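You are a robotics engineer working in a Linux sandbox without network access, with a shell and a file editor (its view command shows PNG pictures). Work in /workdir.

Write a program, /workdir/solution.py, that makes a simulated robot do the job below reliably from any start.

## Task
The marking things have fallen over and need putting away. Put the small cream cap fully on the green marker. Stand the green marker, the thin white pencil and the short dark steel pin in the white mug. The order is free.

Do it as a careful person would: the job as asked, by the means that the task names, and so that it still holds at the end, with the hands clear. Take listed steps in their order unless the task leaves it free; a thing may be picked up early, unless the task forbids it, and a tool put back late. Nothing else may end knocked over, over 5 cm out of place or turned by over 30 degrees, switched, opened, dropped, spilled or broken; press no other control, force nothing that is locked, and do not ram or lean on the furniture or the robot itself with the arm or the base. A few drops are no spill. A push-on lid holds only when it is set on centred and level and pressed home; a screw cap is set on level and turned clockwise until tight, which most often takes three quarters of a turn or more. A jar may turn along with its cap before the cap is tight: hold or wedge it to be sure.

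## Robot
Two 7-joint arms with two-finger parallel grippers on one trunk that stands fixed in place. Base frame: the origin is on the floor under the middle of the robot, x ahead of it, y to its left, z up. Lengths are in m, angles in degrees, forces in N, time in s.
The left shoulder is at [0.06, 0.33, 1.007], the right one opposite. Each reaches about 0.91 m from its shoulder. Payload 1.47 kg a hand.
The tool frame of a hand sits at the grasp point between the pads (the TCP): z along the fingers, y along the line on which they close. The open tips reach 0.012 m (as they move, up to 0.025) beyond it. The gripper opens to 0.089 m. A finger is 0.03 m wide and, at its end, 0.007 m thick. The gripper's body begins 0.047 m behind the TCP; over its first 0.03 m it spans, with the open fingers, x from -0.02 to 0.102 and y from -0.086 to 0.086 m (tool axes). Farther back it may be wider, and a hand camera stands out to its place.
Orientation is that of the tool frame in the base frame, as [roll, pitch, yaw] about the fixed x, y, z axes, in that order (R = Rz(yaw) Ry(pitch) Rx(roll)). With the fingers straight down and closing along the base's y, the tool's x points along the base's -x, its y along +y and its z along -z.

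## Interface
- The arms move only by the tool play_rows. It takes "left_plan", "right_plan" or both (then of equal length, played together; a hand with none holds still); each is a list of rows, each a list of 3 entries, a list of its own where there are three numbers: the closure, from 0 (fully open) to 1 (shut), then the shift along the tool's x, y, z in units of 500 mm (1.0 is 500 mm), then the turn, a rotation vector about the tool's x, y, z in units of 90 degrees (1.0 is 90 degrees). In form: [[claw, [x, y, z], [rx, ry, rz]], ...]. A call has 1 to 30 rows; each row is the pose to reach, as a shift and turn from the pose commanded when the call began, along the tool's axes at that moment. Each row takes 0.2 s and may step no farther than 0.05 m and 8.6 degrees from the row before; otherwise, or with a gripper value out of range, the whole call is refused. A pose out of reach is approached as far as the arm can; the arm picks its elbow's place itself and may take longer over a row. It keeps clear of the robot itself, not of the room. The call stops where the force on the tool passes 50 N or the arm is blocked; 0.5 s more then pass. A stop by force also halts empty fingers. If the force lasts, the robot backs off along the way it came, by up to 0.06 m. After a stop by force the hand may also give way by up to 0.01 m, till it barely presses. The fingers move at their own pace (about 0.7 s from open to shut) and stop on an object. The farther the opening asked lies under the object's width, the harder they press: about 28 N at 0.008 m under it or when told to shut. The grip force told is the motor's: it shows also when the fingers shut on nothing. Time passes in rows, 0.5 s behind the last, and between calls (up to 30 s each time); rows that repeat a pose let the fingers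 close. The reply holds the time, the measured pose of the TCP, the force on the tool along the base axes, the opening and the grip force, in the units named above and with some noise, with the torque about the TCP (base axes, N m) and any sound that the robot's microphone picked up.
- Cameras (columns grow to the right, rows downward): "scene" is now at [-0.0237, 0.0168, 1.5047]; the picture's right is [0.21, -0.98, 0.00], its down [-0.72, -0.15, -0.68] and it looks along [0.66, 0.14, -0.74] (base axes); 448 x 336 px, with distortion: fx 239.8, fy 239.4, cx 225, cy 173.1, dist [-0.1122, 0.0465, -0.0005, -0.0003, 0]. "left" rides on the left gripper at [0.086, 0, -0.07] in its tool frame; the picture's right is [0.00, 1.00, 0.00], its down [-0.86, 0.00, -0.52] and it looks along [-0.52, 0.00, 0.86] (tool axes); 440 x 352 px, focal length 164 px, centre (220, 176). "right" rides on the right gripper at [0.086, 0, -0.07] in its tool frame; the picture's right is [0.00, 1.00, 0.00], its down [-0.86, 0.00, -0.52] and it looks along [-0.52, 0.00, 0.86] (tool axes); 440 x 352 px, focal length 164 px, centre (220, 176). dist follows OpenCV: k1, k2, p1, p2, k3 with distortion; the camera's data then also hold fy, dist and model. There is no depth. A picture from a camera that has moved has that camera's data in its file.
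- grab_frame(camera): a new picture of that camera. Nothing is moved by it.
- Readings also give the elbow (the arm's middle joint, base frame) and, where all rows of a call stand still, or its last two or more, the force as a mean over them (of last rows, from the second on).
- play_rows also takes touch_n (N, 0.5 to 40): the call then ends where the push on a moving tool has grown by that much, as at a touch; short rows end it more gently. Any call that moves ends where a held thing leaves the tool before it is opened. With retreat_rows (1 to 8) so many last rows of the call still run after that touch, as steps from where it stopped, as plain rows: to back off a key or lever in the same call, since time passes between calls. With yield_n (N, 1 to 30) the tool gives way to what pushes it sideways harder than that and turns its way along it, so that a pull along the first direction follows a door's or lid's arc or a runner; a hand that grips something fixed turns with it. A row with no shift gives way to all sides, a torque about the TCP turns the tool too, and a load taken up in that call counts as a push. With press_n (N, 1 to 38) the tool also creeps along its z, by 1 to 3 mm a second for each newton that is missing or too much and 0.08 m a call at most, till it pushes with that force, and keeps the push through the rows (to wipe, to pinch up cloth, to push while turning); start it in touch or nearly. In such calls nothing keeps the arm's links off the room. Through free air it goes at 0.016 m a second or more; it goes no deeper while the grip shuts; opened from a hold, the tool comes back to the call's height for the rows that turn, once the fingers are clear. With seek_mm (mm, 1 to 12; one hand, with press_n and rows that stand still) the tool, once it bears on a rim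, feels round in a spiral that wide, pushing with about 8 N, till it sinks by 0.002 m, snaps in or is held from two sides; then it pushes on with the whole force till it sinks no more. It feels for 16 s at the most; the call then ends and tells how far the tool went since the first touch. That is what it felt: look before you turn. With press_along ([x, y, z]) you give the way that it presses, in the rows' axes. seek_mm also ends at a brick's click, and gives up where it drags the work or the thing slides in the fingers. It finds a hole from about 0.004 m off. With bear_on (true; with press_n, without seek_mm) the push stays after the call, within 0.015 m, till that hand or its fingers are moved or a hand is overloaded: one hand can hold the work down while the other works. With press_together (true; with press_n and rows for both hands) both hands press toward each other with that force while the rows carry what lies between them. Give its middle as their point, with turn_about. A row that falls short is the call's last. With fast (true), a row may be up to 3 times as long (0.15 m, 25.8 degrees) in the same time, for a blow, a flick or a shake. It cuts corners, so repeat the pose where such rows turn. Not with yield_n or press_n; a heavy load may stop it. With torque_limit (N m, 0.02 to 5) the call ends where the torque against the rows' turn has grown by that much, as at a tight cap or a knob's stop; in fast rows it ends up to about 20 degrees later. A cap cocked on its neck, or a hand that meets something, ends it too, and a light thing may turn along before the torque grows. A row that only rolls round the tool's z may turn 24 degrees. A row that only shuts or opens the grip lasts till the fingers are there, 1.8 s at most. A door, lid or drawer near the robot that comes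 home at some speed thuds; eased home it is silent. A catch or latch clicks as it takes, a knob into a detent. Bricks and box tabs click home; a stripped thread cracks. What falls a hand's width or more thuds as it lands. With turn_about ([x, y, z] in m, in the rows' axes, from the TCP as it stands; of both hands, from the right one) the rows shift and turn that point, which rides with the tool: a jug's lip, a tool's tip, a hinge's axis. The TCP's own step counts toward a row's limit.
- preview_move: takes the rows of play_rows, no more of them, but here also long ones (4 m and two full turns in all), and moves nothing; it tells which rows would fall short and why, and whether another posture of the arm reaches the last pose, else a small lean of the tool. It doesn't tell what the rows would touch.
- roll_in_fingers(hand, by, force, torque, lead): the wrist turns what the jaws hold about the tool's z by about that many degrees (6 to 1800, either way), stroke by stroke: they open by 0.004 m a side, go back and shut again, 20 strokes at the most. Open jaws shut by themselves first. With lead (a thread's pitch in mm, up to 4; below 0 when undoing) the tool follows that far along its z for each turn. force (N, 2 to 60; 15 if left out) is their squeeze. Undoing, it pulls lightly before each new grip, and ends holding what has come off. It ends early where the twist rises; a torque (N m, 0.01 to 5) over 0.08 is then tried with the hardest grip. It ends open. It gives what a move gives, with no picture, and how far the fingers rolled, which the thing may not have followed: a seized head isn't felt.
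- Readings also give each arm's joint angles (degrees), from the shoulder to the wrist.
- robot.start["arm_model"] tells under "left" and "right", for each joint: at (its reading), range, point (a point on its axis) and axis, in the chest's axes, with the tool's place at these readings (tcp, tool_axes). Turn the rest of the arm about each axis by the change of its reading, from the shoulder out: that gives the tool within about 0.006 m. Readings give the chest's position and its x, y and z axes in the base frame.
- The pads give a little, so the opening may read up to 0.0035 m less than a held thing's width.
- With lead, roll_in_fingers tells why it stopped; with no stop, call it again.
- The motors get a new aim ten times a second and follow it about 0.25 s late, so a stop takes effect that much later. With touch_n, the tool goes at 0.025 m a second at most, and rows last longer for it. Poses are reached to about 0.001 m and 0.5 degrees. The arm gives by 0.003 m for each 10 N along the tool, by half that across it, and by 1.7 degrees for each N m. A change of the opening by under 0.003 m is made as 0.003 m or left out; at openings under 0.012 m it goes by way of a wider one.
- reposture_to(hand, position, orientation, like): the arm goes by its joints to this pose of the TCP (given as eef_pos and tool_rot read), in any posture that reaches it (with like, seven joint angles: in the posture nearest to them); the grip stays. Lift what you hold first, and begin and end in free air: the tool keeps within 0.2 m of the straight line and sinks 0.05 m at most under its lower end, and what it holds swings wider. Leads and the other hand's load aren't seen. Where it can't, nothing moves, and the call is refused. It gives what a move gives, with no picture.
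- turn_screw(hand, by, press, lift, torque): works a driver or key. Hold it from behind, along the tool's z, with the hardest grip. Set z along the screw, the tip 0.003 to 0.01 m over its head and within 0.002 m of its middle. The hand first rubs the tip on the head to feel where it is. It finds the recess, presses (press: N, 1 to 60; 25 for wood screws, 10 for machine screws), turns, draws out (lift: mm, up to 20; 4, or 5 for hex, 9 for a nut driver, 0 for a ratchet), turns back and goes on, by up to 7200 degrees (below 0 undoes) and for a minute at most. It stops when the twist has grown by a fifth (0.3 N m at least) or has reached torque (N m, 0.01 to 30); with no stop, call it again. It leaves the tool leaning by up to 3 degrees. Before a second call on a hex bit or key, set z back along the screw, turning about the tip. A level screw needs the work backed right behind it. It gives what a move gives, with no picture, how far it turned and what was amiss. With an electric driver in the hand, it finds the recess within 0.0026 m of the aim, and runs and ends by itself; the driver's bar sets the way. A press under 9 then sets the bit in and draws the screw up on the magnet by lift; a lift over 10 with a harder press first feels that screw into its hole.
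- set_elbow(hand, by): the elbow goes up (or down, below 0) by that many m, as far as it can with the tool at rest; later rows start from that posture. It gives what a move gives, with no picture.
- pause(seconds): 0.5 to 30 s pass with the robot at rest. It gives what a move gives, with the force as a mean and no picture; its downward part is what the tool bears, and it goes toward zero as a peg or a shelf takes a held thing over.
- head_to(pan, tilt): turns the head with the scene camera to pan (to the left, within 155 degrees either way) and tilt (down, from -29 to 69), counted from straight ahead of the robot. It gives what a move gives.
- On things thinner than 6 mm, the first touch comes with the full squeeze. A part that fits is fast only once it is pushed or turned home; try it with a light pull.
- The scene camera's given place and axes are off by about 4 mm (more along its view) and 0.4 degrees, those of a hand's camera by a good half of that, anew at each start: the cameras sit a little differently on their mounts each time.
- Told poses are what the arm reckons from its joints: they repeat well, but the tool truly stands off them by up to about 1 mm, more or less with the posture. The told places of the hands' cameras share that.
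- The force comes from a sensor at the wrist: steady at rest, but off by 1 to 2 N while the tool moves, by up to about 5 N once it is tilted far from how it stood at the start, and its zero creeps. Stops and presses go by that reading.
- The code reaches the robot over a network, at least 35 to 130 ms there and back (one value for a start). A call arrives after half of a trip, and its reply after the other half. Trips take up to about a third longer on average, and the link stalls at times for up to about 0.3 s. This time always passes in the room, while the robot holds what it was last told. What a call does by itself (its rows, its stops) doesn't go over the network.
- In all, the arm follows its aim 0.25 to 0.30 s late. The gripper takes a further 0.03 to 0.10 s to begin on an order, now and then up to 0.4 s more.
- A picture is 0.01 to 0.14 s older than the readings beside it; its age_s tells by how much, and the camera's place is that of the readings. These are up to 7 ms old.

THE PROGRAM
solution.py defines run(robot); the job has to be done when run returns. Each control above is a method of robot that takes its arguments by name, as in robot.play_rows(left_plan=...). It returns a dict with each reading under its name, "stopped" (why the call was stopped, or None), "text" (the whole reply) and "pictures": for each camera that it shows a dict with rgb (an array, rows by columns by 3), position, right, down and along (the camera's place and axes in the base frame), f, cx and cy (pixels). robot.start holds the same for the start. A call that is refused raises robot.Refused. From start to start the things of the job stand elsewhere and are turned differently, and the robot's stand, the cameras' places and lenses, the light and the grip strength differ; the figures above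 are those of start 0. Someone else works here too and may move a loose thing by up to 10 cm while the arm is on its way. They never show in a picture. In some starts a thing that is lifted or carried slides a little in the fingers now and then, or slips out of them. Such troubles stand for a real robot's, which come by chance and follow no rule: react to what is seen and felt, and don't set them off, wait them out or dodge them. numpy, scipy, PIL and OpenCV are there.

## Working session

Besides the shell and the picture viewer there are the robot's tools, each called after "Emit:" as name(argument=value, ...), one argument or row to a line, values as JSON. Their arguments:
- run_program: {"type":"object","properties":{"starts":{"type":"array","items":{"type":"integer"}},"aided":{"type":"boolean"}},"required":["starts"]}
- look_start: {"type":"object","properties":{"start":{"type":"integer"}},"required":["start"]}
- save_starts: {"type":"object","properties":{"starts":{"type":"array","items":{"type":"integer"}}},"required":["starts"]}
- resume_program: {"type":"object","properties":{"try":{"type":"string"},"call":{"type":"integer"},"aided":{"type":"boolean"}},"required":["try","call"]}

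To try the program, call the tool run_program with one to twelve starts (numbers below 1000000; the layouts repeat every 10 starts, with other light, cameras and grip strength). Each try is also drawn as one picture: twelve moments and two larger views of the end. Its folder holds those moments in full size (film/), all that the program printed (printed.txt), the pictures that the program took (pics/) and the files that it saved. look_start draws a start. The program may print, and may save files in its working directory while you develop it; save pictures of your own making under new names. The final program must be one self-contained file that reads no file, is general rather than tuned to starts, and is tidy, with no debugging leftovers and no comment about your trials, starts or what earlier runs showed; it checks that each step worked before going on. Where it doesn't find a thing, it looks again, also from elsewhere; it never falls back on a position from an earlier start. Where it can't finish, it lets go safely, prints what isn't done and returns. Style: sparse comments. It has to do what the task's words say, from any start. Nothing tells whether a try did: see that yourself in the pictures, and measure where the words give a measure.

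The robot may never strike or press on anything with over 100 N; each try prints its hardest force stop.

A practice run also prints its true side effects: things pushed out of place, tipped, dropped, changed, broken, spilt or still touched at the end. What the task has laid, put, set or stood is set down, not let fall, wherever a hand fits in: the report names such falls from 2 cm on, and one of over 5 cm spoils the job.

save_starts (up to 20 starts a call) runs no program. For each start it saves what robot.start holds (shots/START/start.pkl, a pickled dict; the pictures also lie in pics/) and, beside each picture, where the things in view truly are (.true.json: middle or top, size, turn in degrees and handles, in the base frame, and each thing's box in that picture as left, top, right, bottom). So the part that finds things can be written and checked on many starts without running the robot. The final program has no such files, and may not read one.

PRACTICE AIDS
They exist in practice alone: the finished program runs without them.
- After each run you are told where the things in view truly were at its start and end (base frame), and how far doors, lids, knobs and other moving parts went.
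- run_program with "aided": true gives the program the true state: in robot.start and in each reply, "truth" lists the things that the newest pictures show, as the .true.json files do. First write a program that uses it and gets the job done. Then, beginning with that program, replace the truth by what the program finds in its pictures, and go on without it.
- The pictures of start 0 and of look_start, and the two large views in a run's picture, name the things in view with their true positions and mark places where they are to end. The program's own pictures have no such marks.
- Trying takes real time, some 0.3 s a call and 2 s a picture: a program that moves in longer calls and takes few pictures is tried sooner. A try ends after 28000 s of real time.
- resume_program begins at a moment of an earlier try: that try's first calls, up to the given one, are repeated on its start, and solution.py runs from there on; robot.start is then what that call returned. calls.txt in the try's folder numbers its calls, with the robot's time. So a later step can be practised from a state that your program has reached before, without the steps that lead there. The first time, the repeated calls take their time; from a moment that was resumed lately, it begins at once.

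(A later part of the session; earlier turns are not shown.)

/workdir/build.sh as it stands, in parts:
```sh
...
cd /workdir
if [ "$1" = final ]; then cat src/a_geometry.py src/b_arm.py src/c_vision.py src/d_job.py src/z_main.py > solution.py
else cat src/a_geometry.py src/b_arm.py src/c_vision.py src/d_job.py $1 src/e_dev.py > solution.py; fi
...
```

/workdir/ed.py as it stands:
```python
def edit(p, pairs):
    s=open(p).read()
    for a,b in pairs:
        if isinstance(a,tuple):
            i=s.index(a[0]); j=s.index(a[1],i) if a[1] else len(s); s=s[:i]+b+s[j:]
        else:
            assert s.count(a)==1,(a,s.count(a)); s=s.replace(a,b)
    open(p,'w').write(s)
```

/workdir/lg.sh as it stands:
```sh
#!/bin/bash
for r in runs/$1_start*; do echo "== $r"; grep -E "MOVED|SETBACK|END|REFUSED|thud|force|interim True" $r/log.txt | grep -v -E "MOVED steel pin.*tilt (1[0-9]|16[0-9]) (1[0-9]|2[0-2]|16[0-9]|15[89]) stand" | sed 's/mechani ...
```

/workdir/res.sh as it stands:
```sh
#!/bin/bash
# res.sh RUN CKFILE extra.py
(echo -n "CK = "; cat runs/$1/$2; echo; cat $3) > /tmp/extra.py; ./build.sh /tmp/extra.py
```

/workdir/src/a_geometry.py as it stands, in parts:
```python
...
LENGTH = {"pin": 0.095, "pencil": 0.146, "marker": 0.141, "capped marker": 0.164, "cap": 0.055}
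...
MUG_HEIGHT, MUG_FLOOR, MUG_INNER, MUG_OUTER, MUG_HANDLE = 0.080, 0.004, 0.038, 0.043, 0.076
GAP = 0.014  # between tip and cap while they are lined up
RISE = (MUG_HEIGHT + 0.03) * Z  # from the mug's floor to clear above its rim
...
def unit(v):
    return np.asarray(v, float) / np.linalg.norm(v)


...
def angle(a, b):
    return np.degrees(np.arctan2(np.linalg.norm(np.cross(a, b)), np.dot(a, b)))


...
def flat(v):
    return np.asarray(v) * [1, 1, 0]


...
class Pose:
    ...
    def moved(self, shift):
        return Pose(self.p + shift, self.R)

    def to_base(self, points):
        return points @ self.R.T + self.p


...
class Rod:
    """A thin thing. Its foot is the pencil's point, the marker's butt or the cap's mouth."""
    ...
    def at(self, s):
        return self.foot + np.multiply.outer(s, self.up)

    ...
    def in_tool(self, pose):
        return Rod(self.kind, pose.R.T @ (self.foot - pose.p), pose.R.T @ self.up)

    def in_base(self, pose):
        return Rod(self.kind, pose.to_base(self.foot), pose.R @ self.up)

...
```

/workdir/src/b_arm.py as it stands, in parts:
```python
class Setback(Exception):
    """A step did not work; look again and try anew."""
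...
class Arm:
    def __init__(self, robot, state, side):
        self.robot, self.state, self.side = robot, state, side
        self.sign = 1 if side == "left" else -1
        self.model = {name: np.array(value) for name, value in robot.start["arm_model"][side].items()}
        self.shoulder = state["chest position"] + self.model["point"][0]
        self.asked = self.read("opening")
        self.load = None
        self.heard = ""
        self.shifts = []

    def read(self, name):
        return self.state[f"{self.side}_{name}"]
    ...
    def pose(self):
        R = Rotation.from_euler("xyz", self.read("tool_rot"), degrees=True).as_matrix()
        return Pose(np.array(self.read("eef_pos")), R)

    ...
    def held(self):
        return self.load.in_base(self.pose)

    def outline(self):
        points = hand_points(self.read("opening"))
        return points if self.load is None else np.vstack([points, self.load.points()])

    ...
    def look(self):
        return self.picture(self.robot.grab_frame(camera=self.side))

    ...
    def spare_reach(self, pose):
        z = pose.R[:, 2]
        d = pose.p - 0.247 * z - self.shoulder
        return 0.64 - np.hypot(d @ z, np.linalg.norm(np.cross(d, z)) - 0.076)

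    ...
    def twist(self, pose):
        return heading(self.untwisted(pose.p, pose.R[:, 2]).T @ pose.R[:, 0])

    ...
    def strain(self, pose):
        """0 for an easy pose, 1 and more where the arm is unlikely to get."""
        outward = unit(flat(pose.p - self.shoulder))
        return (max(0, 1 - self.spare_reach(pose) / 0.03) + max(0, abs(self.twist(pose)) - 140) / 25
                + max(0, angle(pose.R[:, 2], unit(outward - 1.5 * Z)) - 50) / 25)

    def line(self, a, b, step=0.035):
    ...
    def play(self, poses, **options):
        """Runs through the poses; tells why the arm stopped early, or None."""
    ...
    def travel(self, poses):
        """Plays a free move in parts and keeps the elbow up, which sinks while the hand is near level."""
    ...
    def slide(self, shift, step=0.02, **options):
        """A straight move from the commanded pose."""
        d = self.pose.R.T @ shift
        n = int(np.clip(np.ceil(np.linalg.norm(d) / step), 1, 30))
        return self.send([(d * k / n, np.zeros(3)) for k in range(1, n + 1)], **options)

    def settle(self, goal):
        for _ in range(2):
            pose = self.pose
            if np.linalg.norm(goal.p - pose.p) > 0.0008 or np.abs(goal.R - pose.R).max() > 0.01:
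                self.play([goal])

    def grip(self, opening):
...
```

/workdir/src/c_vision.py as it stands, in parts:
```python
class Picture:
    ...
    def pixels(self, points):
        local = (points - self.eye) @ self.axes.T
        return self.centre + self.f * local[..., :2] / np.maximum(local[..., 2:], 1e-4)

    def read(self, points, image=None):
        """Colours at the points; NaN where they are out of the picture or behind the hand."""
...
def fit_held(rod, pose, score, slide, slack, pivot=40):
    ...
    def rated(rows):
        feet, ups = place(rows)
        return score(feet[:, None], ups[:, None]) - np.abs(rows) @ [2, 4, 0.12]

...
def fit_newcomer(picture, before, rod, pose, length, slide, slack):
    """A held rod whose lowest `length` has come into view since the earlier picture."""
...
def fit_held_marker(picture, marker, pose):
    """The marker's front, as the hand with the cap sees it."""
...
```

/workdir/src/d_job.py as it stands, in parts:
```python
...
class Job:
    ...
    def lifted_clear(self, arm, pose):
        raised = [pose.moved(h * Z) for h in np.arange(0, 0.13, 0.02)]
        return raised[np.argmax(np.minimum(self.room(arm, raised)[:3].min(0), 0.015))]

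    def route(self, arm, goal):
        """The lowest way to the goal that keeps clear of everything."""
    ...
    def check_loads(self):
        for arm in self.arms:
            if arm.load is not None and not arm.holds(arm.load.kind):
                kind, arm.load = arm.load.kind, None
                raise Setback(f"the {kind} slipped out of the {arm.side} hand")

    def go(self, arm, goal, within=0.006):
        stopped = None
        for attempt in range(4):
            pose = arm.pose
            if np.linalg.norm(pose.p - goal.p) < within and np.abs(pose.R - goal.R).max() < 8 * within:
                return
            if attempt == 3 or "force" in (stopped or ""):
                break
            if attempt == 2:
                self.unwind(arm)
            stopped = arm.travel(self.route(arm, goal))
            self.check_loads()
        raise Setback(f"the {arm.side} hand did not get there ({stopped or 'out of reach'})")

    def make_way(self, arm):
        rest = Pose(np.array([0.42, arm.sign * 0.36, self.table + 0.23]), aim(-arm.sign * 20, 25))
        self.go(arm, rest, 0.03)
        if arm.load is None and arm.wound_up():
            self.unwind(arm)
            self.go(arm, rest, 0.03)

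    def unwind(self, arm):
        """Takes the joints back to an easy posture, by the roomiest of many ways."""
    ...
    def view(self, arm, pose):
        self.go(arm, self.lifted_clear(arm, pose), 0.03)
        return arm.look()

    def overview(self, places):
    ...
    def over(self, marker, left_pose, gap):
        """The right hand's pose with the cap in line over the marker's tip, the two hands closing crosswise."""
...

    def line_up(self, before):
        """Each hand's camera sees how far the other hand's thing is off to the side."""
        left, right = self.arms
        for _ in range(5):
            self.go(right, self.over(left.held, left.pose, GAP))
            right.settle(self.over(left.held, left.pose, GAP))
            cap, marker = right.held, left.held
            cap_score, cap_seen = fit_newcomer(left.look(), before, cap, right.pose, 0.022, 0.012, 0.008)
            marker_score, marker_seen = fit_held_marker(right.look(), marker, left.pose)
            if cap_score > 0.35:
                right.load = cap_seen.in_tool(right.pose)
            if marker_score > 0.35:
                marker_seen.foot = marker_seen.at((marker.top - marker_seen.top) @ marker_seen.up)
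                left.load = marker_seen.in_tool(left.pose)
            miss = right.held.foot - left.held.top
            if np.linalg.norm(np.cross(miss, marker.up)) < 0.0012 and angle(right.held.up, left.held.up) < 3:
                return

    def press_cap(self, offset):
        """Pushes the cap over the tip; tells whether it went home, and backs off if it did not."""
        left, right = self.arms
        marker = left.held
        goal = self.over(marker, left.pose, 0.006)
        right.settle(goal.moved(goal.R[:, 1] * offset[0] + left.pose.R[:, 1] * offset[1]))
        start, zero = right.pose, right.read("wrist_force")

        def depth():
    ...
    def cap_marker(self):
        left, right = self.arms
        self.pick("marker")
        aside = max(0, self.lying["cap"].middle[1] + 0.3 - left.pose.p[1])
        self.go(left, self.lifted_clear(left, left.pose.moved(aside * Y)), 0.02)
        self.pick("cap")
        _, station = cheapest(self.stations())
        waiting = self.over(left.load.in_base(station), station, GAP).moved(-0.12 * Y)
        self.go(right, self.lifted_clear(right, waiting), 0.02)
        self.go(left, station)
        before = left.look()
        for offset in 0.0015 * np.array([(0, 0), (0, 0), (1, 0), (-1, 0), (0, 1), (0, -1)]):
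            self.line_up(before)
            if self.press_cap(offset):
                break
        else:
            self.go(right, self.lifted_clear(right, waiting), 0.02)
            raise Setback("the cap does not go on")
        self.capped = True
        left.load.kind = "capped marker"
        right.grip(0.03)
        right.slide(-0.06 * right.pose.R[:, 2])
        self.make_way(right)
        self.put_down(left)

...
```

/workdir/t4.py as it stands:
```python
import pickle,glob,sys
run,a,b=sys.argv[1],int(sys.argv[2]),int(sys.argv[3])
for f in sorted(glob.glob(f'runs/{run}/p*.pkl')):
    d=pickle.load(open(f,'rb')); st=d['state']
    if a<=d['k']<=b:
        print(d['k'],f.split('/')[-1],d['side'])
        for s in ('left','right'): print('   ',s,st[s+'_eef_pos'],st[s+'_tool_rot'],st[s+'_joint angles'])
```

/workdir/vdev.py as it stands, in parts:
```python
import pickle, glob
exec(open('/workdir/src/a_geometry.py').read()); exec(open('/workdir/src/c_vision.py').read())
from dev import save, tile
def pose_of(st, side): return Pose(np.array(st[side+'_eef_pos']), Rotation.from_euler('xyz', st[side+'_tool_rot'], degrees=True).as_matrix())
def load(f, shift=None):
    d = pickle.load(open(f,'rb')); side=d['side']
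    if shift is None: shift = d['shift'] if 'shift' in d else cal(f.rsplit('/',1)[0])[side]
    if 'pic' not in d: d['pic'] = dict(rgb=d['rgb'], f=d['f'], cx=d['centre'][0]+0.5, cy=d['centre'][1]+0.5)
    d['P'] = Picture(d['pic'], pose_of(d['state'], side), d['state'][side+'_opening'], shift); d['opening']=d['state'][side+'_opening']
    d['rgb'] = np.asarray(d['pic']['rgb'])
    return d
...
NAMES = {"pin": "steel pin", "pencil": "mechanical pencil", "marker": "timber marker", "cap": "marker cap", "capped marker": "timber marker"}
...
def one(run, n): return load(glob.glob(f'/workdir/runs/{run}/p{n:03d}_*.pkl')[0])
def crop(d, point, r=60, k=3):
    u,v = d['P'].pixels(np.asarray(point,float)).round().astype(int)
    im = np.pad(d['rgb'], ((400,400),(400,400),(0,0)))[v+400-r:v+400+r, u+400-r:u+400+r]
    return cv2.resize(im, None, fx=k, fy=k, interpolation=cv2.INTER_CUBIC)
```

```bash
cd /workdir && awk -F'[][]' '$2>=96 && $2<=262' runs/034_start65/log.txt | sed 's/; the commanded.*//' | cut -c1-170 | awk '{k=$2$3; if(k!=p || c<2) print; c=(k==p)?c+1:0; p=k}' | head -70; python t4.py 034_start65 100 230 | grep -v confirm | awk 'NR%9<3' | head -24
```

```text
[96] mouth_darkness mouth_first 0.80 hd -86
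[96] done choose_grasp cap right cap interim False cost 0.69 yaw 94
[99] fit_lying confirm cap 0.49 err [ 2.3 -4.6 -0.4] tilt 90 hd 94/93
[101] done lower -1.5
[103] fit_lying confirm cap 0.44 err [-1.9  1.9 -0.9] tilt 90 hd 91/93
[105] in hand marker cap right [-10.4   0.5  17.3] model [-12.4   0.   18.6] tilt 91 exp 90 op 0.0151
[105] done grasp 
[105] done pick 
[115] fit_newcomer line_up cap 0.96 dfoot [ 1.9  0.  -0.4] dang 1.2
[116] fit_held_marker line_up 0.77 dtop [-1.6 -0.   1.5] dang 3.5
[118] fit_newcomer line_up cap 0.94 dfoot [ 0.8 -0.   0.9] dang 6.6
[119] fit_held_marker line_up 0.77 dtop [ 0.2 -0.   0.1] dang 1.7
[123] fit_newcomer line_up cap 0.92 dfoot [-0.1  0.  -1.6] dang 2.9
[124] fit_held_marker line_up 0.67 dtop [-0.1  0.   0.5] dang 2.4
[126] fit_newcomer line_up cap 0.90 dfoot [0.7 0.  2.4] dang 8.7
[127] fit_held_marker line_up 0.79 dtop [-1.7 -0.  -0.1] dang 1.9
[131] fit_newcomer line_up cap 0.91 dfoot [ 1.4 -0.  -0.8] dang 1.5
[132] fit_held_marker line_up 0.71 dtop [ -0.7   0.  -13.4] dang 7.6
[147] done press_cap False
[151] fit_newcomer line_up cap 0.88 dfoot [-2.3 -0.  -1.7] dang 13.0
[152] fit_held_marker line_up 0.57 dtop [-6.9 -0.  14.8] dang 12.3
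[154] fit_newcomer line_up cap 0.90 dfoot [ 3.2 -0.   0.4] dang 2.9
[155] fit_held_marker line_up 0.68 dtop [ 2.4  0.  -1.9] dang 4.9
[157] fit_newcomer line_up cap 0.92 dfoot [ 8.6 -0.   1.7] dang 12.8
[158] fit_held_marker line_up 0.78 dtop [ 1.5 -0.  -0.6] dang 1.8
[160] fit_newcomer line_up cap 0.77 dfoot [13.3  0.   3.9] dang 35.2
[161] fit_held_marker line_up 0.40 dtop [ -4.1  -0.  -13.4] dang 11.2
[165] fit_newcomer line_up cap 0.72 dfoot [ 0.3  0.  -4.8] dang 33.7
[166] fit_held_marker line_up 0.11 dtop [ 1.9 -0.   3.8] dang 2.3
[177] done press_cap False
[179] fit_newcomer line_up cap 0.66 dfoot [ 1.  -0.   6.1] dang 2.7
[180] fit_held_marker line_up 0.39 dtop [-4.4 -0.  18.4] dang 15.8
[183] fit_newcomer line_up cap 0.70 dfoot [-7.6  0.   6.8] dang 38.7
[184] fit_held_marker line_up 0.39 dtop [0.9 0.  6.3] dang 7.7
[187] fit_newcomer line_up cap 0.78 dfoot [-14.6   0.   -6.3] dang 31.9
[188] fit_held_marker line_up 0.07 dtop [-8.4  0.  20.9] dang 15.4
[190] fit_newcomer line_up cap 0.76 dfoot [-6.1 -0.  -7.2] dang 14.3
[191] fit_held_marker line_up 0.41 dtop [ 11.7   0.  -19.7] dang 19.7
[193] elbow right 0.17 [-0.1211, -0.1039, 1.0782] [-41, -78, 81, 147, 176, 39, -75]
[195] elbow right 0.169 [-0.1211, -0.1039, 1.0782] [-41, -78, 81, 147, 176, 39, -75]
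[203] done unwind 
[208] fit_newcomer line_up cap 0.78 dfoot [12.   0.  -7.3] dang 20.0
[209] fit_held_marker line_up 0.72 dtop [ 1.2  0.  12.9] dang 11.8
[210] heard None stop stopped in row 3 (right hand): the arm was blocked (forearm on something outside)
[211] heard None stop stopped in row 2 (right hand): the arm was blocked (forearm on something outside)
[212] heard None stop stopped in row 3 (right hand): the arm was blocked (forearm on something outside)
[227] done press_cap False
[228] heard None stop stopped in row 2 (right hand): the arm was blocked (forearm on something outside)
[229] heard None stop stopped in row 2 (right hand): the arm was blocked (forearm on something outside)
[237] done unwind 
[240] heard None stop stopped in row 6 (right hand): the arm was blocked
[240] [[44.9, -10.2, -15.7, 144.6, 114.1, 28.3, -134.8], [66.3, 29.2, -17.7, 144.1, 34.3, -93.8, 37.6]] [[0.466, 0.045, 0.9567], [0.4734, -0.0314, 1.0506]]
[240] SETBACK cap_marker the right hand did not get there (stopped in row 6 (right hand): the arm was blocked
[244] done lower 10.3
[245] MOVED marker cap [0.611, 0.121, 0.888] -> [0.611, 0.117, 0.878] yaw -13.0 3.0 tilt 67 90 put_down g
[246] done put_down 
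[249] done lower 9.2
[250] MOVED timber marker [0.472, 0.155, 0.882] -> [0.473, 0.155, 0.877] yaw -89.0 -90.0 tilt 85 90 put_down g
[251] done put_down 
    left [0.4582, 0.3236, 0.9256] [-179.8, 0.3, -0.7] [2.2, -10.5, -1.1, 135.4, -0.5, 55.4, 0.6]
    right [0.5159, 0.0351, 0.8955] [180.0, 0.0, 94.4] [21.9, 26.8, 20.2, 94.8, -10.3, 60.2, -49.1]
116 p032_line_up.pkl right
    left [0.4667, 0.0452, 0.9656] [-179.9, -64.6, -60.4] [45.0, -11.2, -16.4, 145.0, 115.6, 29.6, -136.6]
    right [0.486, -0.026, 1.0712] [-89.9, -64.9, -60.5] [83.2, 10.0, -43.4, 152.9, 11.3, -69.3, 28.0]
123 p035_line_up.pkl left
    left [0.4666, 0.0451, 0.9656] [-179.9, -64.6, -60.4] [45.0, -11.2, -16.4, 145.0, 115.6, 29.6, -136.6]
    right [0.4893, -0.0266, 1.0695] [-100.1, -62.5, -49.1] [82.0, 3.9, -43.7, 153.7, 7.1, -61.7, 27.0]
127 p038_line_up.pkl right
    left [0.4666, 0.0451, 0.9657] [-179.9, -64.6, -60.4] [45.0, -11.2, -16.3, 145.0, 115.6, 29.6, -136.6]
    right [0.4908, -0.0287, 1.0668] [-94.3, -59.9, -55.1] [80.7, 8.3, -43.4, 153.2, 6.7, -66.6, 33.3]
151 p041_line_up.pkl left
    left [0.4665, 0.045, 0.9636] [179.9, -64.1, -60.2] [45.0, -11.1, -16.2, 145.0, 115.2, 29.3, -136.1]
    right [0.4857, -0.0093, 1.074] [-120.6, -65.8, -27.4] [79.5, -5.0, -37.0, 152.3, 11.9, -47.2, 11.8]
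155 p044_line_up.pkl right
    left [0.4666, 0.0451, 0.9636] [179.9, -64.1, -60.2] [45.0, -11.1, -16.2, 145.0, 115.2, 29.3, -136.1]
    right [0.491, -0.0329, 1.0589] [-89.6, -57.4, -60.6] [78.5, 13.1, -41.2, 152.9, 8.7, -72.0, 38.6]
160 p047_line_up.pkl left
    left [0.4663, 0.0447, 0.9637] [-179.9, -64.2, -60.4] [45.0, -11.1, -16.2, 145.0, 115.2, 29.3, -136.2]
    right [0.4915, -0.0226, 1.0553] [-115.1, -57.0, -31.4] [77.6, -3.3, -43.3, 153.8, -3.0, -47.9, 29.6]
166 p050_line_up.pkl right
    left [0.4666, 0.0451, 0.9636] [179.9, -64.1, -60.2] [45.0, -11.1, -16.2, 145.0, 115.2, 29.3, -136.1]
    right [0.486, 0.0003, 1.0584] [-156.6, -37.2, 15.1] [77.3, -16.8, -39.7, 134.4, 0.4, 16.8, 11.3]
183 p053_line_up.pkl left
```

```bash
cd /workdir && python - <<'E'
from vdev import *
fs=sorted(glob.glob('runs/034_start65/*line_up.pkl'))
print(len(fs)); fs=fs[:2]+fs[8:10]+fs[-2:]
ims=[load(f)['rgb'] for f in fs]
cv2.imwrite('v/a.png',np.vstack([np.hstack(ims[0::2]),np.hstack(ims[1::2])])[...,::-1])
E
for r in 031_start57 031_start60; do grep -E "line_up|in hand marker cap|press_cap" runs/$r/log.txt | cut -c1-150 | tail -9; done
```

```text
32
[41] in hand marker cap right [-1.5 -0.1 25.8] model [-0.3  0.  24.9] tilt 0 exp 0 op 0.0149
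[98] in hand marker cap right [-10.6  -0.4  19.1] model [-12.8   0.   19.1] tilt 90 exp 90 op 0.0156
[104] fit_newcomer line_up cap 0.98 dfoot [ 1.5  0.  -2. ] dang 2.4
[105] fit_held_marker line_up 0.80 dtop [1.  0.  1.1] dang 3.6
[107] fit_newcomer line_up cap 0.98 dfoot [0.7 0.  1. ] dang 1.5
[108] fit_held_marker line_up 0.82 dtop [-0.4  0.   0. ] dang 2.0
[111] fit_newcomer line_up cap 0.97 dfoot [ 0.9  0.  -0.1] dang 0.8
[112] fit_held_marker line_up 0.80 dtop [-0.7  0.  -0. ] dang 0.1
[127] done press_cap True
[45] in hand marker cap right [-13.8  38.9 199.3] model [-0.3  0.  25.3] tilt 96 exp 25 op 0.0
[113] in hand marker cap right [-9.4  1.7 18.4] model [-12.4   0.   18.8] tilt 90 exp 90 op 0.0159
[114] in hand marker cap right [-9.6 -1.8 18.3] model [-12.4   0.   18.8] tilt 30 exp 29 op 0.0159
[115] in hand marker cap right [-12.4  -2.   19.6] model [-12.4   0.   18.8] tilt 24 exp 25 op 0.0159
[120] fit_newcomer line_up cap 0.99 dfoot [-0.9  0.   0.8] dang 0.9
[121] fit_held_marker line_up 0.81 dtop [-0.4  0.   3.1] dang 2.5
[123] fit_newcomer line_up cap 0.99 dfoot [0.  0.  0.2] dang 0.5
[124] fit_held_marker line_up 0.76 dtop [-0.4  0.   0.1] dang 0.6
[140] done press_cap True
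```

View /workdir/v/a.png

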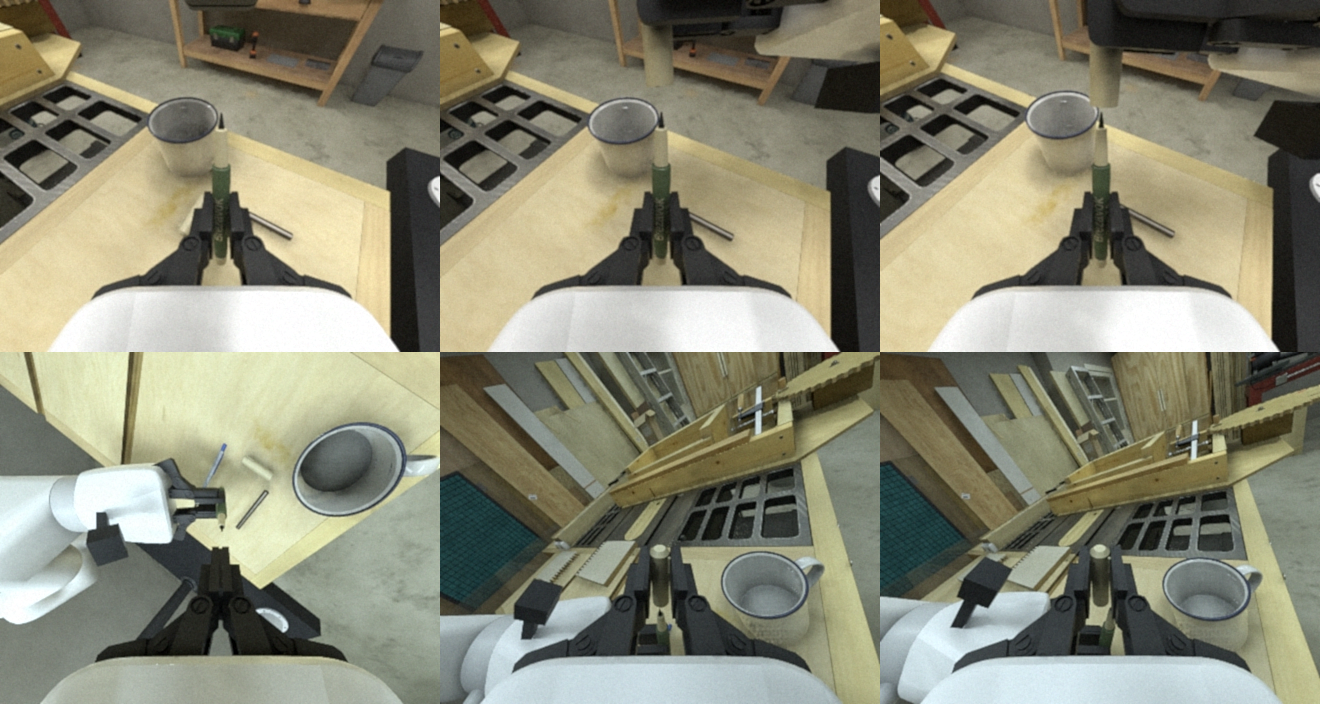

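```bash
cd /workdir && cat > t13.py <<'E'
from vdev import *
import re,sys
for run in sorted(glob.glob('runs/024_*')+glob.glob('runs/03[0-9]_*')):
    last={}
    for f in sorted(glob.glob(run+'/p*.pkl')):
        d=pickle.load(open(f,'rb')); tag=f.split('_',2)[-1][:-4]
        if tag not in('stand','line_up','cap_marker'): last={}; continue
        for side,(kind,foot,up) in d['loads'].items():
            t=d['truth'].get(NAMES[kind]); pose=pose_of(d['state'],side)
            if not t or d['state'][side+'_opening']<0.004: continue
            r=pose.R.T@(np.array(t['centre'])-pose.p); exp=angle(pose.R@up,Z); tilt=min(t['tilt'],180-t['tilt'])
            m=foot+up*LENGTH['marker' if kind=='capped marker' else kind]/2
            if (side,kind) not in last and (np.linalg.norm((r-m)[[0,2]])>0.0035 or abs(tilt-exp)>3) and np.linalg.norm(r-m)<0.05:
                print(f[5:],d['k'],kind,np.round((r-m)*1000,1),'tilt',tilt,round(exp)); last[side,kind]=1
E
python t13.py | head -60
```

```text
024_start31/p032_stand.pkl 123 pencil [-9.3 -2.   0.5] tilt 3 4
024_start32/p016_line_up.pkl 53 marker [0.  1.  4.1] tilt 25 29
024_start34/p016_line_up.pkl 51 marker [ 1.4 -1.   4. ] tilt 25 29
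024_start34/p030_stand.pkl 123 pencil [-7.2 -0.9  0.6] tilt 4 4
024_start34/p053_stand.pkl 211 capped marker [-4.3 -0.9  0.4] tilt 6 6
024_start35/p030_stand.pkl 122 pencil [-11.3  -0.4   0.5] tilt 6 4
024_start36/p030_stand.pkl 130 pencil [ 9.8 -1.3  0. ] tilt 4 4
024_start37/p041_stand.pkl 177 pencil [-7.9 -0.5 -0.5] tilt 3 4
024_start37/p047_stand.pkl 204 capped marker [ 3.7 -0.4  0.4] tilt 5 6
024_start38/p024_line_up.pkl 77 marker [-0.5  0.   3.2] tilt 26 29
024_start39/p028_stand.pkl 127 pencil [ 9.5 -0.1  1.8] tilt 6 4
024_start40/p024_line_up.pkl 75 marker [-0.   0.   3.6] tilt 25 27
024_start40/p038_stand.pkl 154 pencil [7.2 0.8 0.1] tilt 3 4
030_start41/p018_line_up.pkl 56 marker [ 0.6 -0.4  3.8] tilt 25 29
030_start43/p018_line_up.pkl 55 marker [-1.2  0.6  3.5] tilt 25 28
030_start45/p016_line_up.pkl 51 marker [ 1.1 -0.3  2.8] tilt 25 28
030_start46/p016_line_up.pkl 51 marker [1.  1.6 3.7] tilt 25 28
031_start57/p030_line_up.pkl 107 marker [-0.6 -0.8  3.4] tilt 25 29
031_start60/p067_stand.pkl 285 capped marker [ 3.3 -3.5  1.2] tilt 9 7
031_start61/p016_line_up.pkl 53 marker [ 1.  -0.2  4.6] tilt 25 28
031_start62/p014_line_up.pkl 46 cap [-0.7  1.9 22.6] tilt 22 25
031_start63/p025_line_up.pkl 81 marker [-0.4 -0.4  3.5] tilt 26 29
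034_start64/p014_line_up.pkl 45 cap [-3.3  0.2  1.5] tilt 25 24
034_start65/p037_line_up.pkl 126 marker [-0.2 -0.2  3.6] tilt 26 30
034_start65/p039_line_up.pkl 131 cap [-1.5  0.   3.5] tilt 29 28
034_start65/p133_stand.pkl 598 pin [ 8.7 -0.3  0.8] tilt 15 15
034_start66/p016_line_up.pkl 53 marker [-0.2  0.2  3.7] tilt 25 29
034_start67/p024_line_up.pkl 72 marker [1.  1.1 4. ] tilt 25 28
034_start69/p014_line_up.pkl 50 cap [-4.7  0.2 16.8] tilt 24 25
034_start69/p016_line_up.pkl 53 marker [-0.6 -0.3  3.5] tilt 25 28
034_start72/p016_line_up.pkl 55 marker [-0.7  0.   4.1] tilt 25 28
034_start73/p016_line_up.pkl 52 marker [ 0.2 -0.1  3. ] tilt 25 29
034_start73/p020_line_up.pkl 58 cap [-1.4 -0.4  6.2] tilt 27 27
```

```bash
cd /workdir && awk -F'[][]' '$2>=166 && $2<=225' runs/034_start72/log.txt | sed 's/; the commanded.*//' | cut -c1-230 | head -40; ls runs/034_start72/ck1[6-9]* runs/034_start65/ck0[5-9]* runs/034_start65/ck1*; cat t8.py | head -30
```

```text
[168] find_mug survey n=6 0.48 [-4.2  1.1] table 0.8707
[168] find_lying find capped marker n=6 0.69 err [-0.9  0.6  0.7] tilt 90 hd -31/-32
[168] find_lying find pencil n=6 0.77 err [ 1.3 -0.5  0.4] tilt 90 hd -18/-17
[168] done survey 
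[168] done choose_grasp pencil left capped marker interim True cost 3.37 yaw -31
[170] find_lying find capped marker n=1 0.80 err [-1.   2.5  0.7] tilt 90 hd -33/-32
[170] done choose_grasp pencil left capped marker interim True cost 3.37 yaw -33
[173] fit_lying confirm capped marker 0.86 err [-3.5  2.6  0.7] tilt 90 hd -33/-32
[175] done lower -1.3
[177] fit_lying confirm capped marker 0.73 err [-5.2  3.8  0.4] tilt 90 hd -33/-32
[179] in hand timber marker left [-10.4   0.5  19.3] model None tilt 89 exp 90 op 0.0127
[179] done grasp 
[182] done lower 0.0
[184] done put_down 
[184] done choose_grasp pencil right pencil interim True cost 3.37 yaw 162
[195] done unwind 
[196] [[-57.9, -48.4, 28.6, 135.0, 42.8, 76.9, -60.7], [28.8, 60.1, -5.2, 16.7, 3.5, 99.8, -122.7]] [[0.4205, 0.3607, 1.0989], [0.6684, -0.0117, 1.0197]]
[196] SETBACK pick the right hand did not get there (out of reach)
[212] find_mug survey n=6 0.48 [-3.6  0.3] table 0.8704
[212] find_lying find capped marker n=6 0.70 err [0.  2.  0.4] tilt 90 hd -89/-90
[212] find_lying find pencil n=6 0.76 err [ 0.8 -0.6  0.1] tilt 90 hd -18/-17
[212] done survey 
[212] done choose_grasp pencil right pencil interim True cost 3.35 yaw 162
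[222] done unwind 
[223] [[-61.0, -50.0, 30.0, 134.6, 44.6, 79.1, -61.8], [29.1, 55.9, -4.7, 24.0, 2.9, 96.5, -122.5]] [[0.4191, 0.3591, 1.1001], [0.6689, -0.0115, 1.0232]]
[223] SETBACK pick the right hand did not get there (out of reach)
runs/034_start65/ck055_put_down.txt
runs/034_start65/ck059_survey.txt
runs/034_start65/ck076_cap_marker.txt
runs/034_start65/ck076_pick.txt
runs/034_start65/ck090_pick.txt
runs/034_start72/ck168_pick.txt
runs/034_start72/ck179_put_down.txt
runs/034_start72/ck196_survey.txt
import pickle,glob,itertools,numpy as np
from solution import *
class Fake:
    start=pickle.load(open(sorted(glob.glob('shots/*/start.pkl'))[0],'rb'))
d=eval(open('runs/014_start24/ck139_stand.txt').read())
class S: start=Fake.start; T={}
for mug in [(0.58,-0.05),(0.66,0.0),(0.735,-0.04),(0.75,0.08),(0.6,0.12)]:
  for sides in itertools.product((0,1),repeat=3):
    job=restored(S,d); job.mug=np.array([*mug,0.87]); job.lying={}; job.stood={}
    out=[]
    for kind,k in zip(('pin','pencil','capped marker'),sides):
        arm=job.arms[k]; other=job.other(arm); other.load=None
        job.state[other.side+'_eef_pos']=[0.42,other.sign*0.36,1.1]; job.state[other.side+'_elbow']=[0.0,other.sign*0.4,1.25]
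        arm.load=Rod(kind,np.array([-HOLDS[kind][0],0,0.021]),X)
        c,rod,pose=cheapest(job.stances(arm,[]))
        job.state[arm.side+'_eef_pos']=pose.moved(RISE-0.085*X).p.tolist(); job.state[arm.side+'_tool_rot']=Rotation.from_matrix(pose.R).as_euler('xyz',degrees=True).tolist()
        lc,lp=cheapest(job.lookouts(other,pose))
        out.append(f"{kind[:3]} {arm.side[0]} c={c:5.2f} side {heading(rod.up):5.0f} sw {heading(pose.R[:,2])-heading(job.mug-arm.shoulder):4.0f} cl {job.clearance(pose.to_base(hand_points(RELEASE[kind]))).min()*1000:3.0f} look {lc:5.2f}")
        job.stood[kind]=rod; arm.load=None
    print(mug,' | '.join(out))ls: cannot access 'runs/034_start65/ck1*': No such file or directory
```

```bash
cd /workdir && cat > t14.py <<'E'
from vdev import *
import warnings; warnings.simplefilter('ignore')
from multiprocessing import Pool
src=open('src/c_vision.py').read()
def job(a):
    run,reg=a
    G=dict(globals()); exec(src.replace('[2, 4, 0.12]',f'[2, 4, {reg}]'),G)
    fs=sorted(glob.glob(run+'/p*.pkl')); out=[]
    for i,f in enumerate(fs):
        if f.endswith('cap_marker.pkl') and i+2<len(fs) and fs[i+1].endswith('line_up.pkl'):
            b=load(f); pri={s:Rod(*v) for s,v in b['loads'].items()}
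            j=i+1
            while j+1<len(fs) and fs[j].endswith('line_up.pkl') and j<i+11:
                l,r=load(fs[j]),load(fs[j+1]); j+=2
                lp,rp=pose_of(l['state'],'left'),pose_of(l['state'],'right')
                cap,mk=pri['right'].in_base(rp),pri['left'].in_base(lp)
                cs,c=G['fit_newcomer'](l['P'],b['P'],cap,rp,0.022,0.021,0.008); ms,m=G['fit_held_marker'](r['P'],mk,lp)
                T=r['truth']; tc=np.array(T['marker cap']['centre']); tm=np.array(T['timber marker']['centre'])
                out.append((run[5:],round(float(cs),2),round(angle(c.up,cap.up),1),round((c.foot-cap.foot)@lp.R[:,1]*1000,1),round((c.middle-tc)@lp.R[:,1]*1000,1),
                  round(float(ms),2),round(angle(m.up,mk.up),1),round((m.top-mk.top)@rp.R[:,1]*1000,1),round((m.middle-tm)@rp.R[:,1]*1000,1)))
    return out
runs=sorted(glob.glob('runs/031_*')+glob.glob('runs/034_*'))
for reg in (0.12,0.5,1.0):
    with Pool(2) as p: R=sum(p.map(job,[(r,reg) for r in runs]),[])
    A=np.array([r[1:] for r in R],float); print(reg,len(A),'capscore,ang,shift,miderr | mscore,ang,shift,miderr'); print(np.round(np.percentile(np.abs(A),[5,50,90,100],axis=0),2))
    if reg==0.5:
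        for r in R:
            if r[0] in('034_start65','031_start62','034_start69'): print(*r)
E
OMP_NUM_THREADS=1 timeout 560 python t14.py
```

```text
0.12 45 capscore,ang,shift,miderr | mscore,ang,shift,miderr
[[ 0.89  0.    0.1   0.12  0.41  0.52  0.22  0.22]
 [ 0.98  0.9   1.2   1.2   0.72  2.4   1.1   2.3 ]
 [ 0.99  3.96  3.38  2.    0.8   4.34  2.66  4.4 ]
 [ 1.    8.5  10.2  41.1   0.82 11.6  11.3   5.1 ]]
0.5 45 capscore,ang,shift,miderr | mscore,ang,shift,miderr
[[8.80e-01 0.00e+00 0.00e+00 3.00e-01 3.90e-01 2.00e-02 1.00e-01 2.00e-01]
 [9.80e-01 0.00e+00 8.00e-01 8.00e-01 7.20e-01 1.50e+00 8.00e-01 1.30e+00]
 [9.90e-01 8.80e-01 3.02e+00 1.90e+00 7.90e-01 3.36e+00 1.92e+00 4.10e+00]
 [1.00e+00 3.90e+00 5.70e+00 4.11e+01 8.20e-01 4.90e+00 1.11e+01 6.10e+00]]
031_start62 0.95 3.8 1.9 -0.7 0.35 0.8 -1.5 -2.5
031_start62 0.95 3.1 1.5 0.6 0.36 0.0 -1.2 -1.2
034_start65 0.43 1.0 5.7 41.1 0.61 4.9 1.6 -4.8
034_start65 0.96 0.3 -0.3 -1.6 0.74 3.2 1.4 -3.2
034_start65 0.92 0.0 1.6 0.3 0.77 1.1 1.3 -0.6
034_start65 0.89 3.9 0.6 1.9 0.64 1.4 1.8 -0.5
034_start65 0.89 0.1 -0.1 -0.8 0.79 1.5 2.0 -0.5
034_start65 0.88 0.5 0.3 0.2 0.68 4.6 -11.1 -6.1
034_start69 0.97 0.0 4.4 -0.4 0.54 1.5 1.3 -1.9
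034_start69 0.96 0.0 4.3 -0.5 0.36 4.1 4.1 -2.3
034_start69 0.95 0.0 4.3 -1.5 0.78 0.8 1.1 -1.3
034_start69 0.95 0.0 3.7 -1.9 0.71 1.1 1.3 -1.4
1.0 45 capscore,ang,shift,miderr | mscore,ang,shift,miderr
[[8.90e-01 0.00e+00 0.00e+00 2.20e-01 3.80e-01 0.00e+00 2.00e-02 0.00e+00]
 [9.80e-01 0.00e+00 8.00e-01 8.00e-01 7.10e-01 1.10e+00 6.00e-01 1.00e+00]
 [9.90e-01 1.00e-01 3.02e+00 1.90e+00 7.80e-01 3.06e+00 1.82e+00 3.52e+00]
 [1.00e+00 3.20e+00 6.00e+00 4.09e+01 8.20e-01 4.50e+00 1.11e+01 6.30e+00]]
```

```bash
cd /workdir && python - <<'E'
from vdev import *
import warnings; warnings.simplefilter('ignore')
ims=[]
for run,n in (('034_start65',32),('034_start65',38),('034_start65',40),('031_start62',15),('034_start69',17),('034_start66',15)):
    d=one(run,n); lp=pose_of(d['state'],'left')
    b=load([f for f in sorted(glob.glob(f'runs/{run}/p*cap_marker.pkl')) if int(f.split('/p')[-1][:3])<n][-1]); mk=Rod(*b['loads']['left']).in_base(lp)
    s,m=fit_held_marker(d['P'],mk,lp); P=d['P']
    c=P.pixels(mk.at(0.12)).round().astype(int); k=6; r=36
    im=crop(d,mk.at(0.12),r,k).copy()
    for rod,col in ((mk,(255,0,0)),(m,(0,255,255))):
        for ss in (0.086,0.106,0.135,0.138):
            u=((P.pixels(rod.at(ss))-c+r+0.5)*k).astype(int); cv2.circle(im,tuple(map(int,u)),3,col,1)
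    ims.append(im); print(run,n,d['side'],s)
cv2.imwrite('v/a.png',np.vstack([np.hstack(ims[:3]),np.hstack(ims[3:])])[...,::-1])
E
```

```text
034_start65 32 right 0.7661993886788738
034_start65 38 right 0.8040728768746085
034_start65 40 right 0.7168046896616723
031_start62 15 right 0.35241701583862306
034_start69 17 right 0.38417394884427913
034_start66 15 right 0.5246116013924307
```

View /workdir/v/a.png

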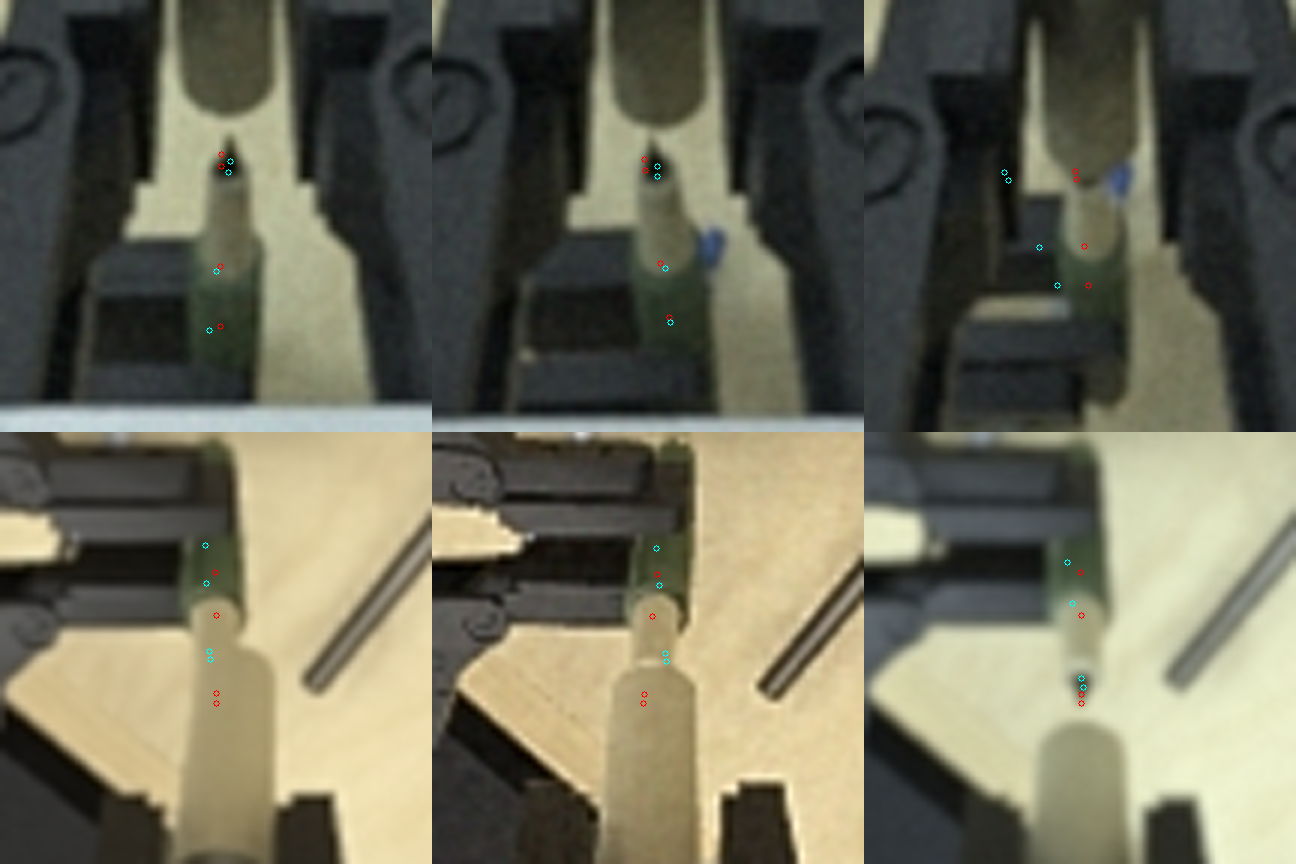

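```bash
cd /workdir && python - <<'E'
from ed import edit
edit('src/a_geometry.py',[("GAP = 0.014","GAP = 0.017")])
edit('src/c_vision.py',[("[2, 4, 0.12]","[2, 4, 0.5]")])
edit('src/b_arm.py',[
("        self.shifts = []\n","        self.shifts = []\n        self.missed = []\n"),
("""        outward = unit(flat(pose.p - self.shoulder))
        return (max(0, 1 - self.spare_reach(pose) / 0.03) + max(0, abs(self.twist(pose)) - 140) / 25
""","""        outward = unit(flat(pose.p - self.shoulder))
        missed = sum(np.linalg.norm(m.p - pose.p) < 0.15 and np.abs(m.R - pose.R).max() < 0.3 for m in self.missed)
        return (missed + max(0, 1 - self.spare_reach(pose) / 0.03) + max(0, abs(self.twist(pose)) - 140) / 25
"""),
("""            if np.linalg.norm(goal.p - pose.p) > 0.0008 or np.abs(goal.R - pose.R).max() > 0.01:
                self.play([goal])
""","""            there = np.linalg.norm(goal.p - pose.p) < 0.0008 and np.abs(goal.R - pose.R).max() < 0.01
            if there or self.play([goal]):
                return
"""),
])
edit('src/d_job.py',[
(("    def go(self, arm, goal","    def make_way"),'''    def go(self, arm, goal, within=0.006):
        why = "out of reach"
        for attempt in range(4):
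            pose = arm.pose
            if np.linalg.norm(pose.p - goal.p) < within and np.abs(pose.R - goal.R).max() < 8 * within:
                return
            if attempt == 3 or goal.to_base(arm.outline())[:, 2].min() < self.table:
                break
            if attempt == 2:
                self.unwind(arm)
            why = arm.travel(self.route(arm, goal)) or why
            self.check_loads()
            if "force" in why or "outside" in why:
                arm.slide(0.04 * Z)
                break
        arm.missed.append(goal)
        raise Setback(f"the {arm.side} hand did not get there ({why})")

'''),
("""        self.go(arm, self.lifted_clear(arm, pose), 0.03)
        return arm.look()
""","""        beyond = max(0, 0.02 - arm.spare_reach(self.lifted_clear(arm, pose)))
        self.go(arm, self.lifted_clear(arm, pose.moved(1.5 * beyond * unit(flat(arm.shoulder - pose.p)))), 0.03)
        return arm.look()
"""),
(("    def line_up(self","    def press_cap"),'''    def line_up(self, before, marker, cap):
        """Each hand's camera sees how far the other hand's thing is off the place where it was gripped."""
        left, right = self.arms
        for _ in range(5):
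            goal = self.over(left.held, left.pose, GAP)
            self.go(right, goal)
            right.settle(goal)
            score, seen = fit_newcomer(left.look(), before, cap.in_base(right.pose), right.pose, 0.022, 0.021, 0.008)
            if score > 0.45:
                right.load = seen.in_tool(right.pose)
            if (right.held.foot - left.held.top) @ left.held.up < GAP - 0.004:
                continue  # the cap hides the tip
            score, seen = fit_held_marker(right.look(), marker.in_base(left.pose), left.pose)
            if score > 0.42:
                seen.foot = seen.at((left.held.top - seen.top) @ seen.up)
                left.load = seen.in_tool(left.pose)
            miss = np.cross(right.held.foot - left.held.top, left.held.up)
            if np.linalg.norm(miss) < 0.0012 and angle(right.held.up, left.held.up) < 4:
                return

'''),
("        before = left.look()\n        for offset","        before, marker, cap = left.look(), left.load, right.load\n        for offset"),
("self.line_up(before)","self.line_up(before, marker, cap)"),
])
E
cat > /tmp/none.py <<'E'
E
./res.sh 034_start65 ck076_cap_marker.txt /tmp/none.py
```

```text
1480 solution.py
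```

Emit:
resume_program(
  try="034_start65",
  call=76,
  aided=true,
)

```text
start 65: the program ran to its end; ended at 392 s after 162 calls; force stops 0; side effects: none; picture: runs/035_start65/film.png
truly, at the start (base frame, m): timber marker middle [0.471, 0.209, 0.876], turned -90.0 degrees; water mug middle [0.587, -0.067, 0.91], turned -50.0 degrees; mechanical pencil middle [0.443, 0.089, 0.874], turned -90.0 degrees; steel pin middle [0.447, -0.01, 0.875], turned -90.0 degrees; marker cap middle [0.48, -0.081, 0.897], turned -90.0 degrees
truly, at the end (base frame, m): timber marker middle [0.607, -0.065, 0.945], turned -139.0 degrees; water mug middle [0.587, -0.068, 0.91], turned -51.0 degrees; mechanical pencil middle [0.585, -0.089, 0.947], turned -157.0 degrees; steel pin middle [0.447, -0.01, 0.875], turned -90.0 degrees; pale end board middle [0.633, 0.435, 0.879], turned -128.0 degrees; marker cap middle [0.615, -0.067, 1.01], turned -96.0 degrees
```

```bash
cd /workdir && cut -c1-150 runs/035_start65/log.txt | grep -v -E "done (grasp|pick|lower)|confirm" | head -60; python -c "
d=eval(open('runs/034_start65/ck076_cap_marker.txt').read()); print(d['stood'],[l[0] for l in d['lying']])"; awk -F'[][]' '$2>=59 && $2<=77' runs/034_start65/log.txt | cut -c1-150
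```

```text
[90] find_mug survey n=6 0.96 [-0.   0.2] table 0.8707
[90] find_lying find marker n=6 0.62 err [ 1.8 -1.7  0.2] tilt 90 hd 0/0
[90] find_lying find pencil n=6 0.72 err [ 2.5 -0.2  0.4] tilt 90 hd -0/0
[90] find_lying find pin n=6 0.36 err [-6.5  1.9  0.7] tilt 90 hd 3/0
[90] find_standing_cap find n=6 0.35 err [32.1  4.6 20.2] tilt 90 hd 0/93
[90] find_lying find cap n=6 0.80 err [ 0.6 -1.  -0.3] tilt 90 hd 91/93
[97] find_mug locate_mug n=3 0.87 [ 0.3 -0.2] table 0.8707
[97] find_in_mug look_in_mug pin n=3 0.23 lean 15 true 90
[97] done survey 
[97] done choose_grasp marker left marker interim False cost 0.16 yaw 0
[99] find_lying find marker n=1 0.72 err [0.5 0.9 0.2] tilt 90 hd -0/0
[99] done choose_grasp marker left marker interim False cost 0.16 yaw -0
[109] in hand timber marker left [ 2.1  0.9 19.8] model [ 2.7  0.  19.4] tilt 90 exp 90 op 0.0127
[110] done choose_grasp cap right cap interim False cost 0.75 yaw 91
[112] find_standing_cap find n=1 0.28 err [-97.9  71.5  20. ] tilt 90 hd 0/93
[112] find_lying find cap n=1 0.93 err [ 0.9 -2.  -0.5] tilt 90 hd 92/93
[114] mouth_darkness mouth_first 1.27 hd 92
[116] mouth_darkness mouth_first 0.73 hd -88
[116] done choose_grasp cap right cap interim False cost 0.75 yaw 92
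[126] in hand marker cap right [-10.4   0.7  17.4] model [-12.2   0.   18.5] tilt 90 exp 90 op 0.0151
[135] fit_newcomer line_up cap 0.99 dfoot [ 1.6 -0.   0.1] dang 0.0
[136] fit_held_marker line_up 0.72 dtop [-1.9  0.   0.9] dang 2.1
[138] fit_newcomer line_up cap 0.98 dfoot [ 2.7 -0.   0.3] dang 0.2
[139] fit_held_marker line_up 0.70 dtop [-1.6 -0.   1.2] dang 3.5
[146] heard snap stop 
[153] done press_cap True
[164] done unwind 
[168] MOVED timber marker [0.448, 0.155, 0.88] -> [0.448, 0.155, 0.877] yaw -89.0 -89.0 tilt 87 89 put_down g
[169] done put_down 
[169] done cap_marker 
[169] done choose_grasp pencil left pencil interim False cost 0.18 yaw -0
[171] find_lying find pencil n=1 0.86 err [-0.5  1.3  0. ] tilt 90 hd -0/0
[171] done choose_grasp pencil left pencil interim False cost 0.18 yaw -0
[180] in hand mechanical pencil left [-46.4   0.2  22.4] model [-47.3   0.   22. ] tilt 90 exp 90 op 0.0092
[185] find_mug locate_mug n=1 0.89 [-1.  -0.2] table 0.8705
[187] find_mug locate_mug n=1 0.90 [-1.  -0.2] table 0.8705
[187] fit_newcomer stand pencil 0.89 dfoot [ 0.   0.  -0.2] dang 0.0
[199] find_mug locate_mug n=1 0.90 [-0.5 -0.8] table 0.8705
[199] find_in_mug stand pencil n=2 0.36 lean 11 true 6
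[199] done stand 
[199] done choose_grasp capped marker left capped marker interim False cost 0.17 yaw 0
[202] find_lying find capped marker n=1 0.74 err [-1.5  0.6  0.5] tilt 89 hd -1/1
[202] done choose_grasp capped marker left capped marker interim False cost 0.17 yaw -1
[211] in hand timber marker left [-47.5  -0.3  18.8] model None tilt 89 exp 90 op 0.0143
[215] find_mug locate_mug n=1 0.89 [ 0.1 -0.3] table 0.8704
[217] find_mug locate_mug n=1 0.89 [ 0.3 -0.2] table 0.8704
[217] fit_newcomer stand capped marker 0.98 dfoot [ 0.   0.  -0.1] dang 0.0
[229] find_mug locate_mug n=1 0.82 [ 0.5 -0.6] table 0.8704
[229] find_in_mug stand capped marker n=2 0.55 lean 8 true 7
[229] done stand 
[238] find_mug locate_mug n=3 0.79 [ 0.4 -0.2] table 0.8704
[238] find_in_mug look_in_mug pin n=3 0.17 lean 15 true 90
[238] find_in_mug look_in_mug pencil n=3 0.43 lean 9 true 6
[238] find_in_mug look_in_mug capped marker n=3 0.46 lean 7 true 7
[238] END {'marker': (7, 0.874), 'mug': (0, 0.87), 'pencil': (6, 0.874), 'pin': (90, 0.869), 'cap': (7, 0.981)} low 1.2002 cpu 19 time 391.6
[] ['marker', 'pencil', 'pin', 'cap']
[59] done put_down 
[76] find_mug survey n=6 0.96 [0.3 0.1] table 0.8707
[76] find_lying find marker n=6 0.65 err [ 1.3 -1.7  0.2] tilt 90 hd 0/0
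[76] find_lying find pencil n=6 0.74 err [ 2.  -0.2  0.4] tilt 90 hd -0/0
[76] find_lying find pin n=6 0.47 err [ 1.  -0.4  0.7] tilt 90 hd 0/0
[76] find_standing_cap find n=6 0.37 err [32.9  3.7 20.2] tilt 90 hd 0/93
[76] find_lying find cap n=6 0.79 err [ 1.  -1.7 -0.3] tilt 90 hd 92/93
[76] done survey 
[76] done choose_grasp marker left marker interim False cost 0.16 yaw 0
```

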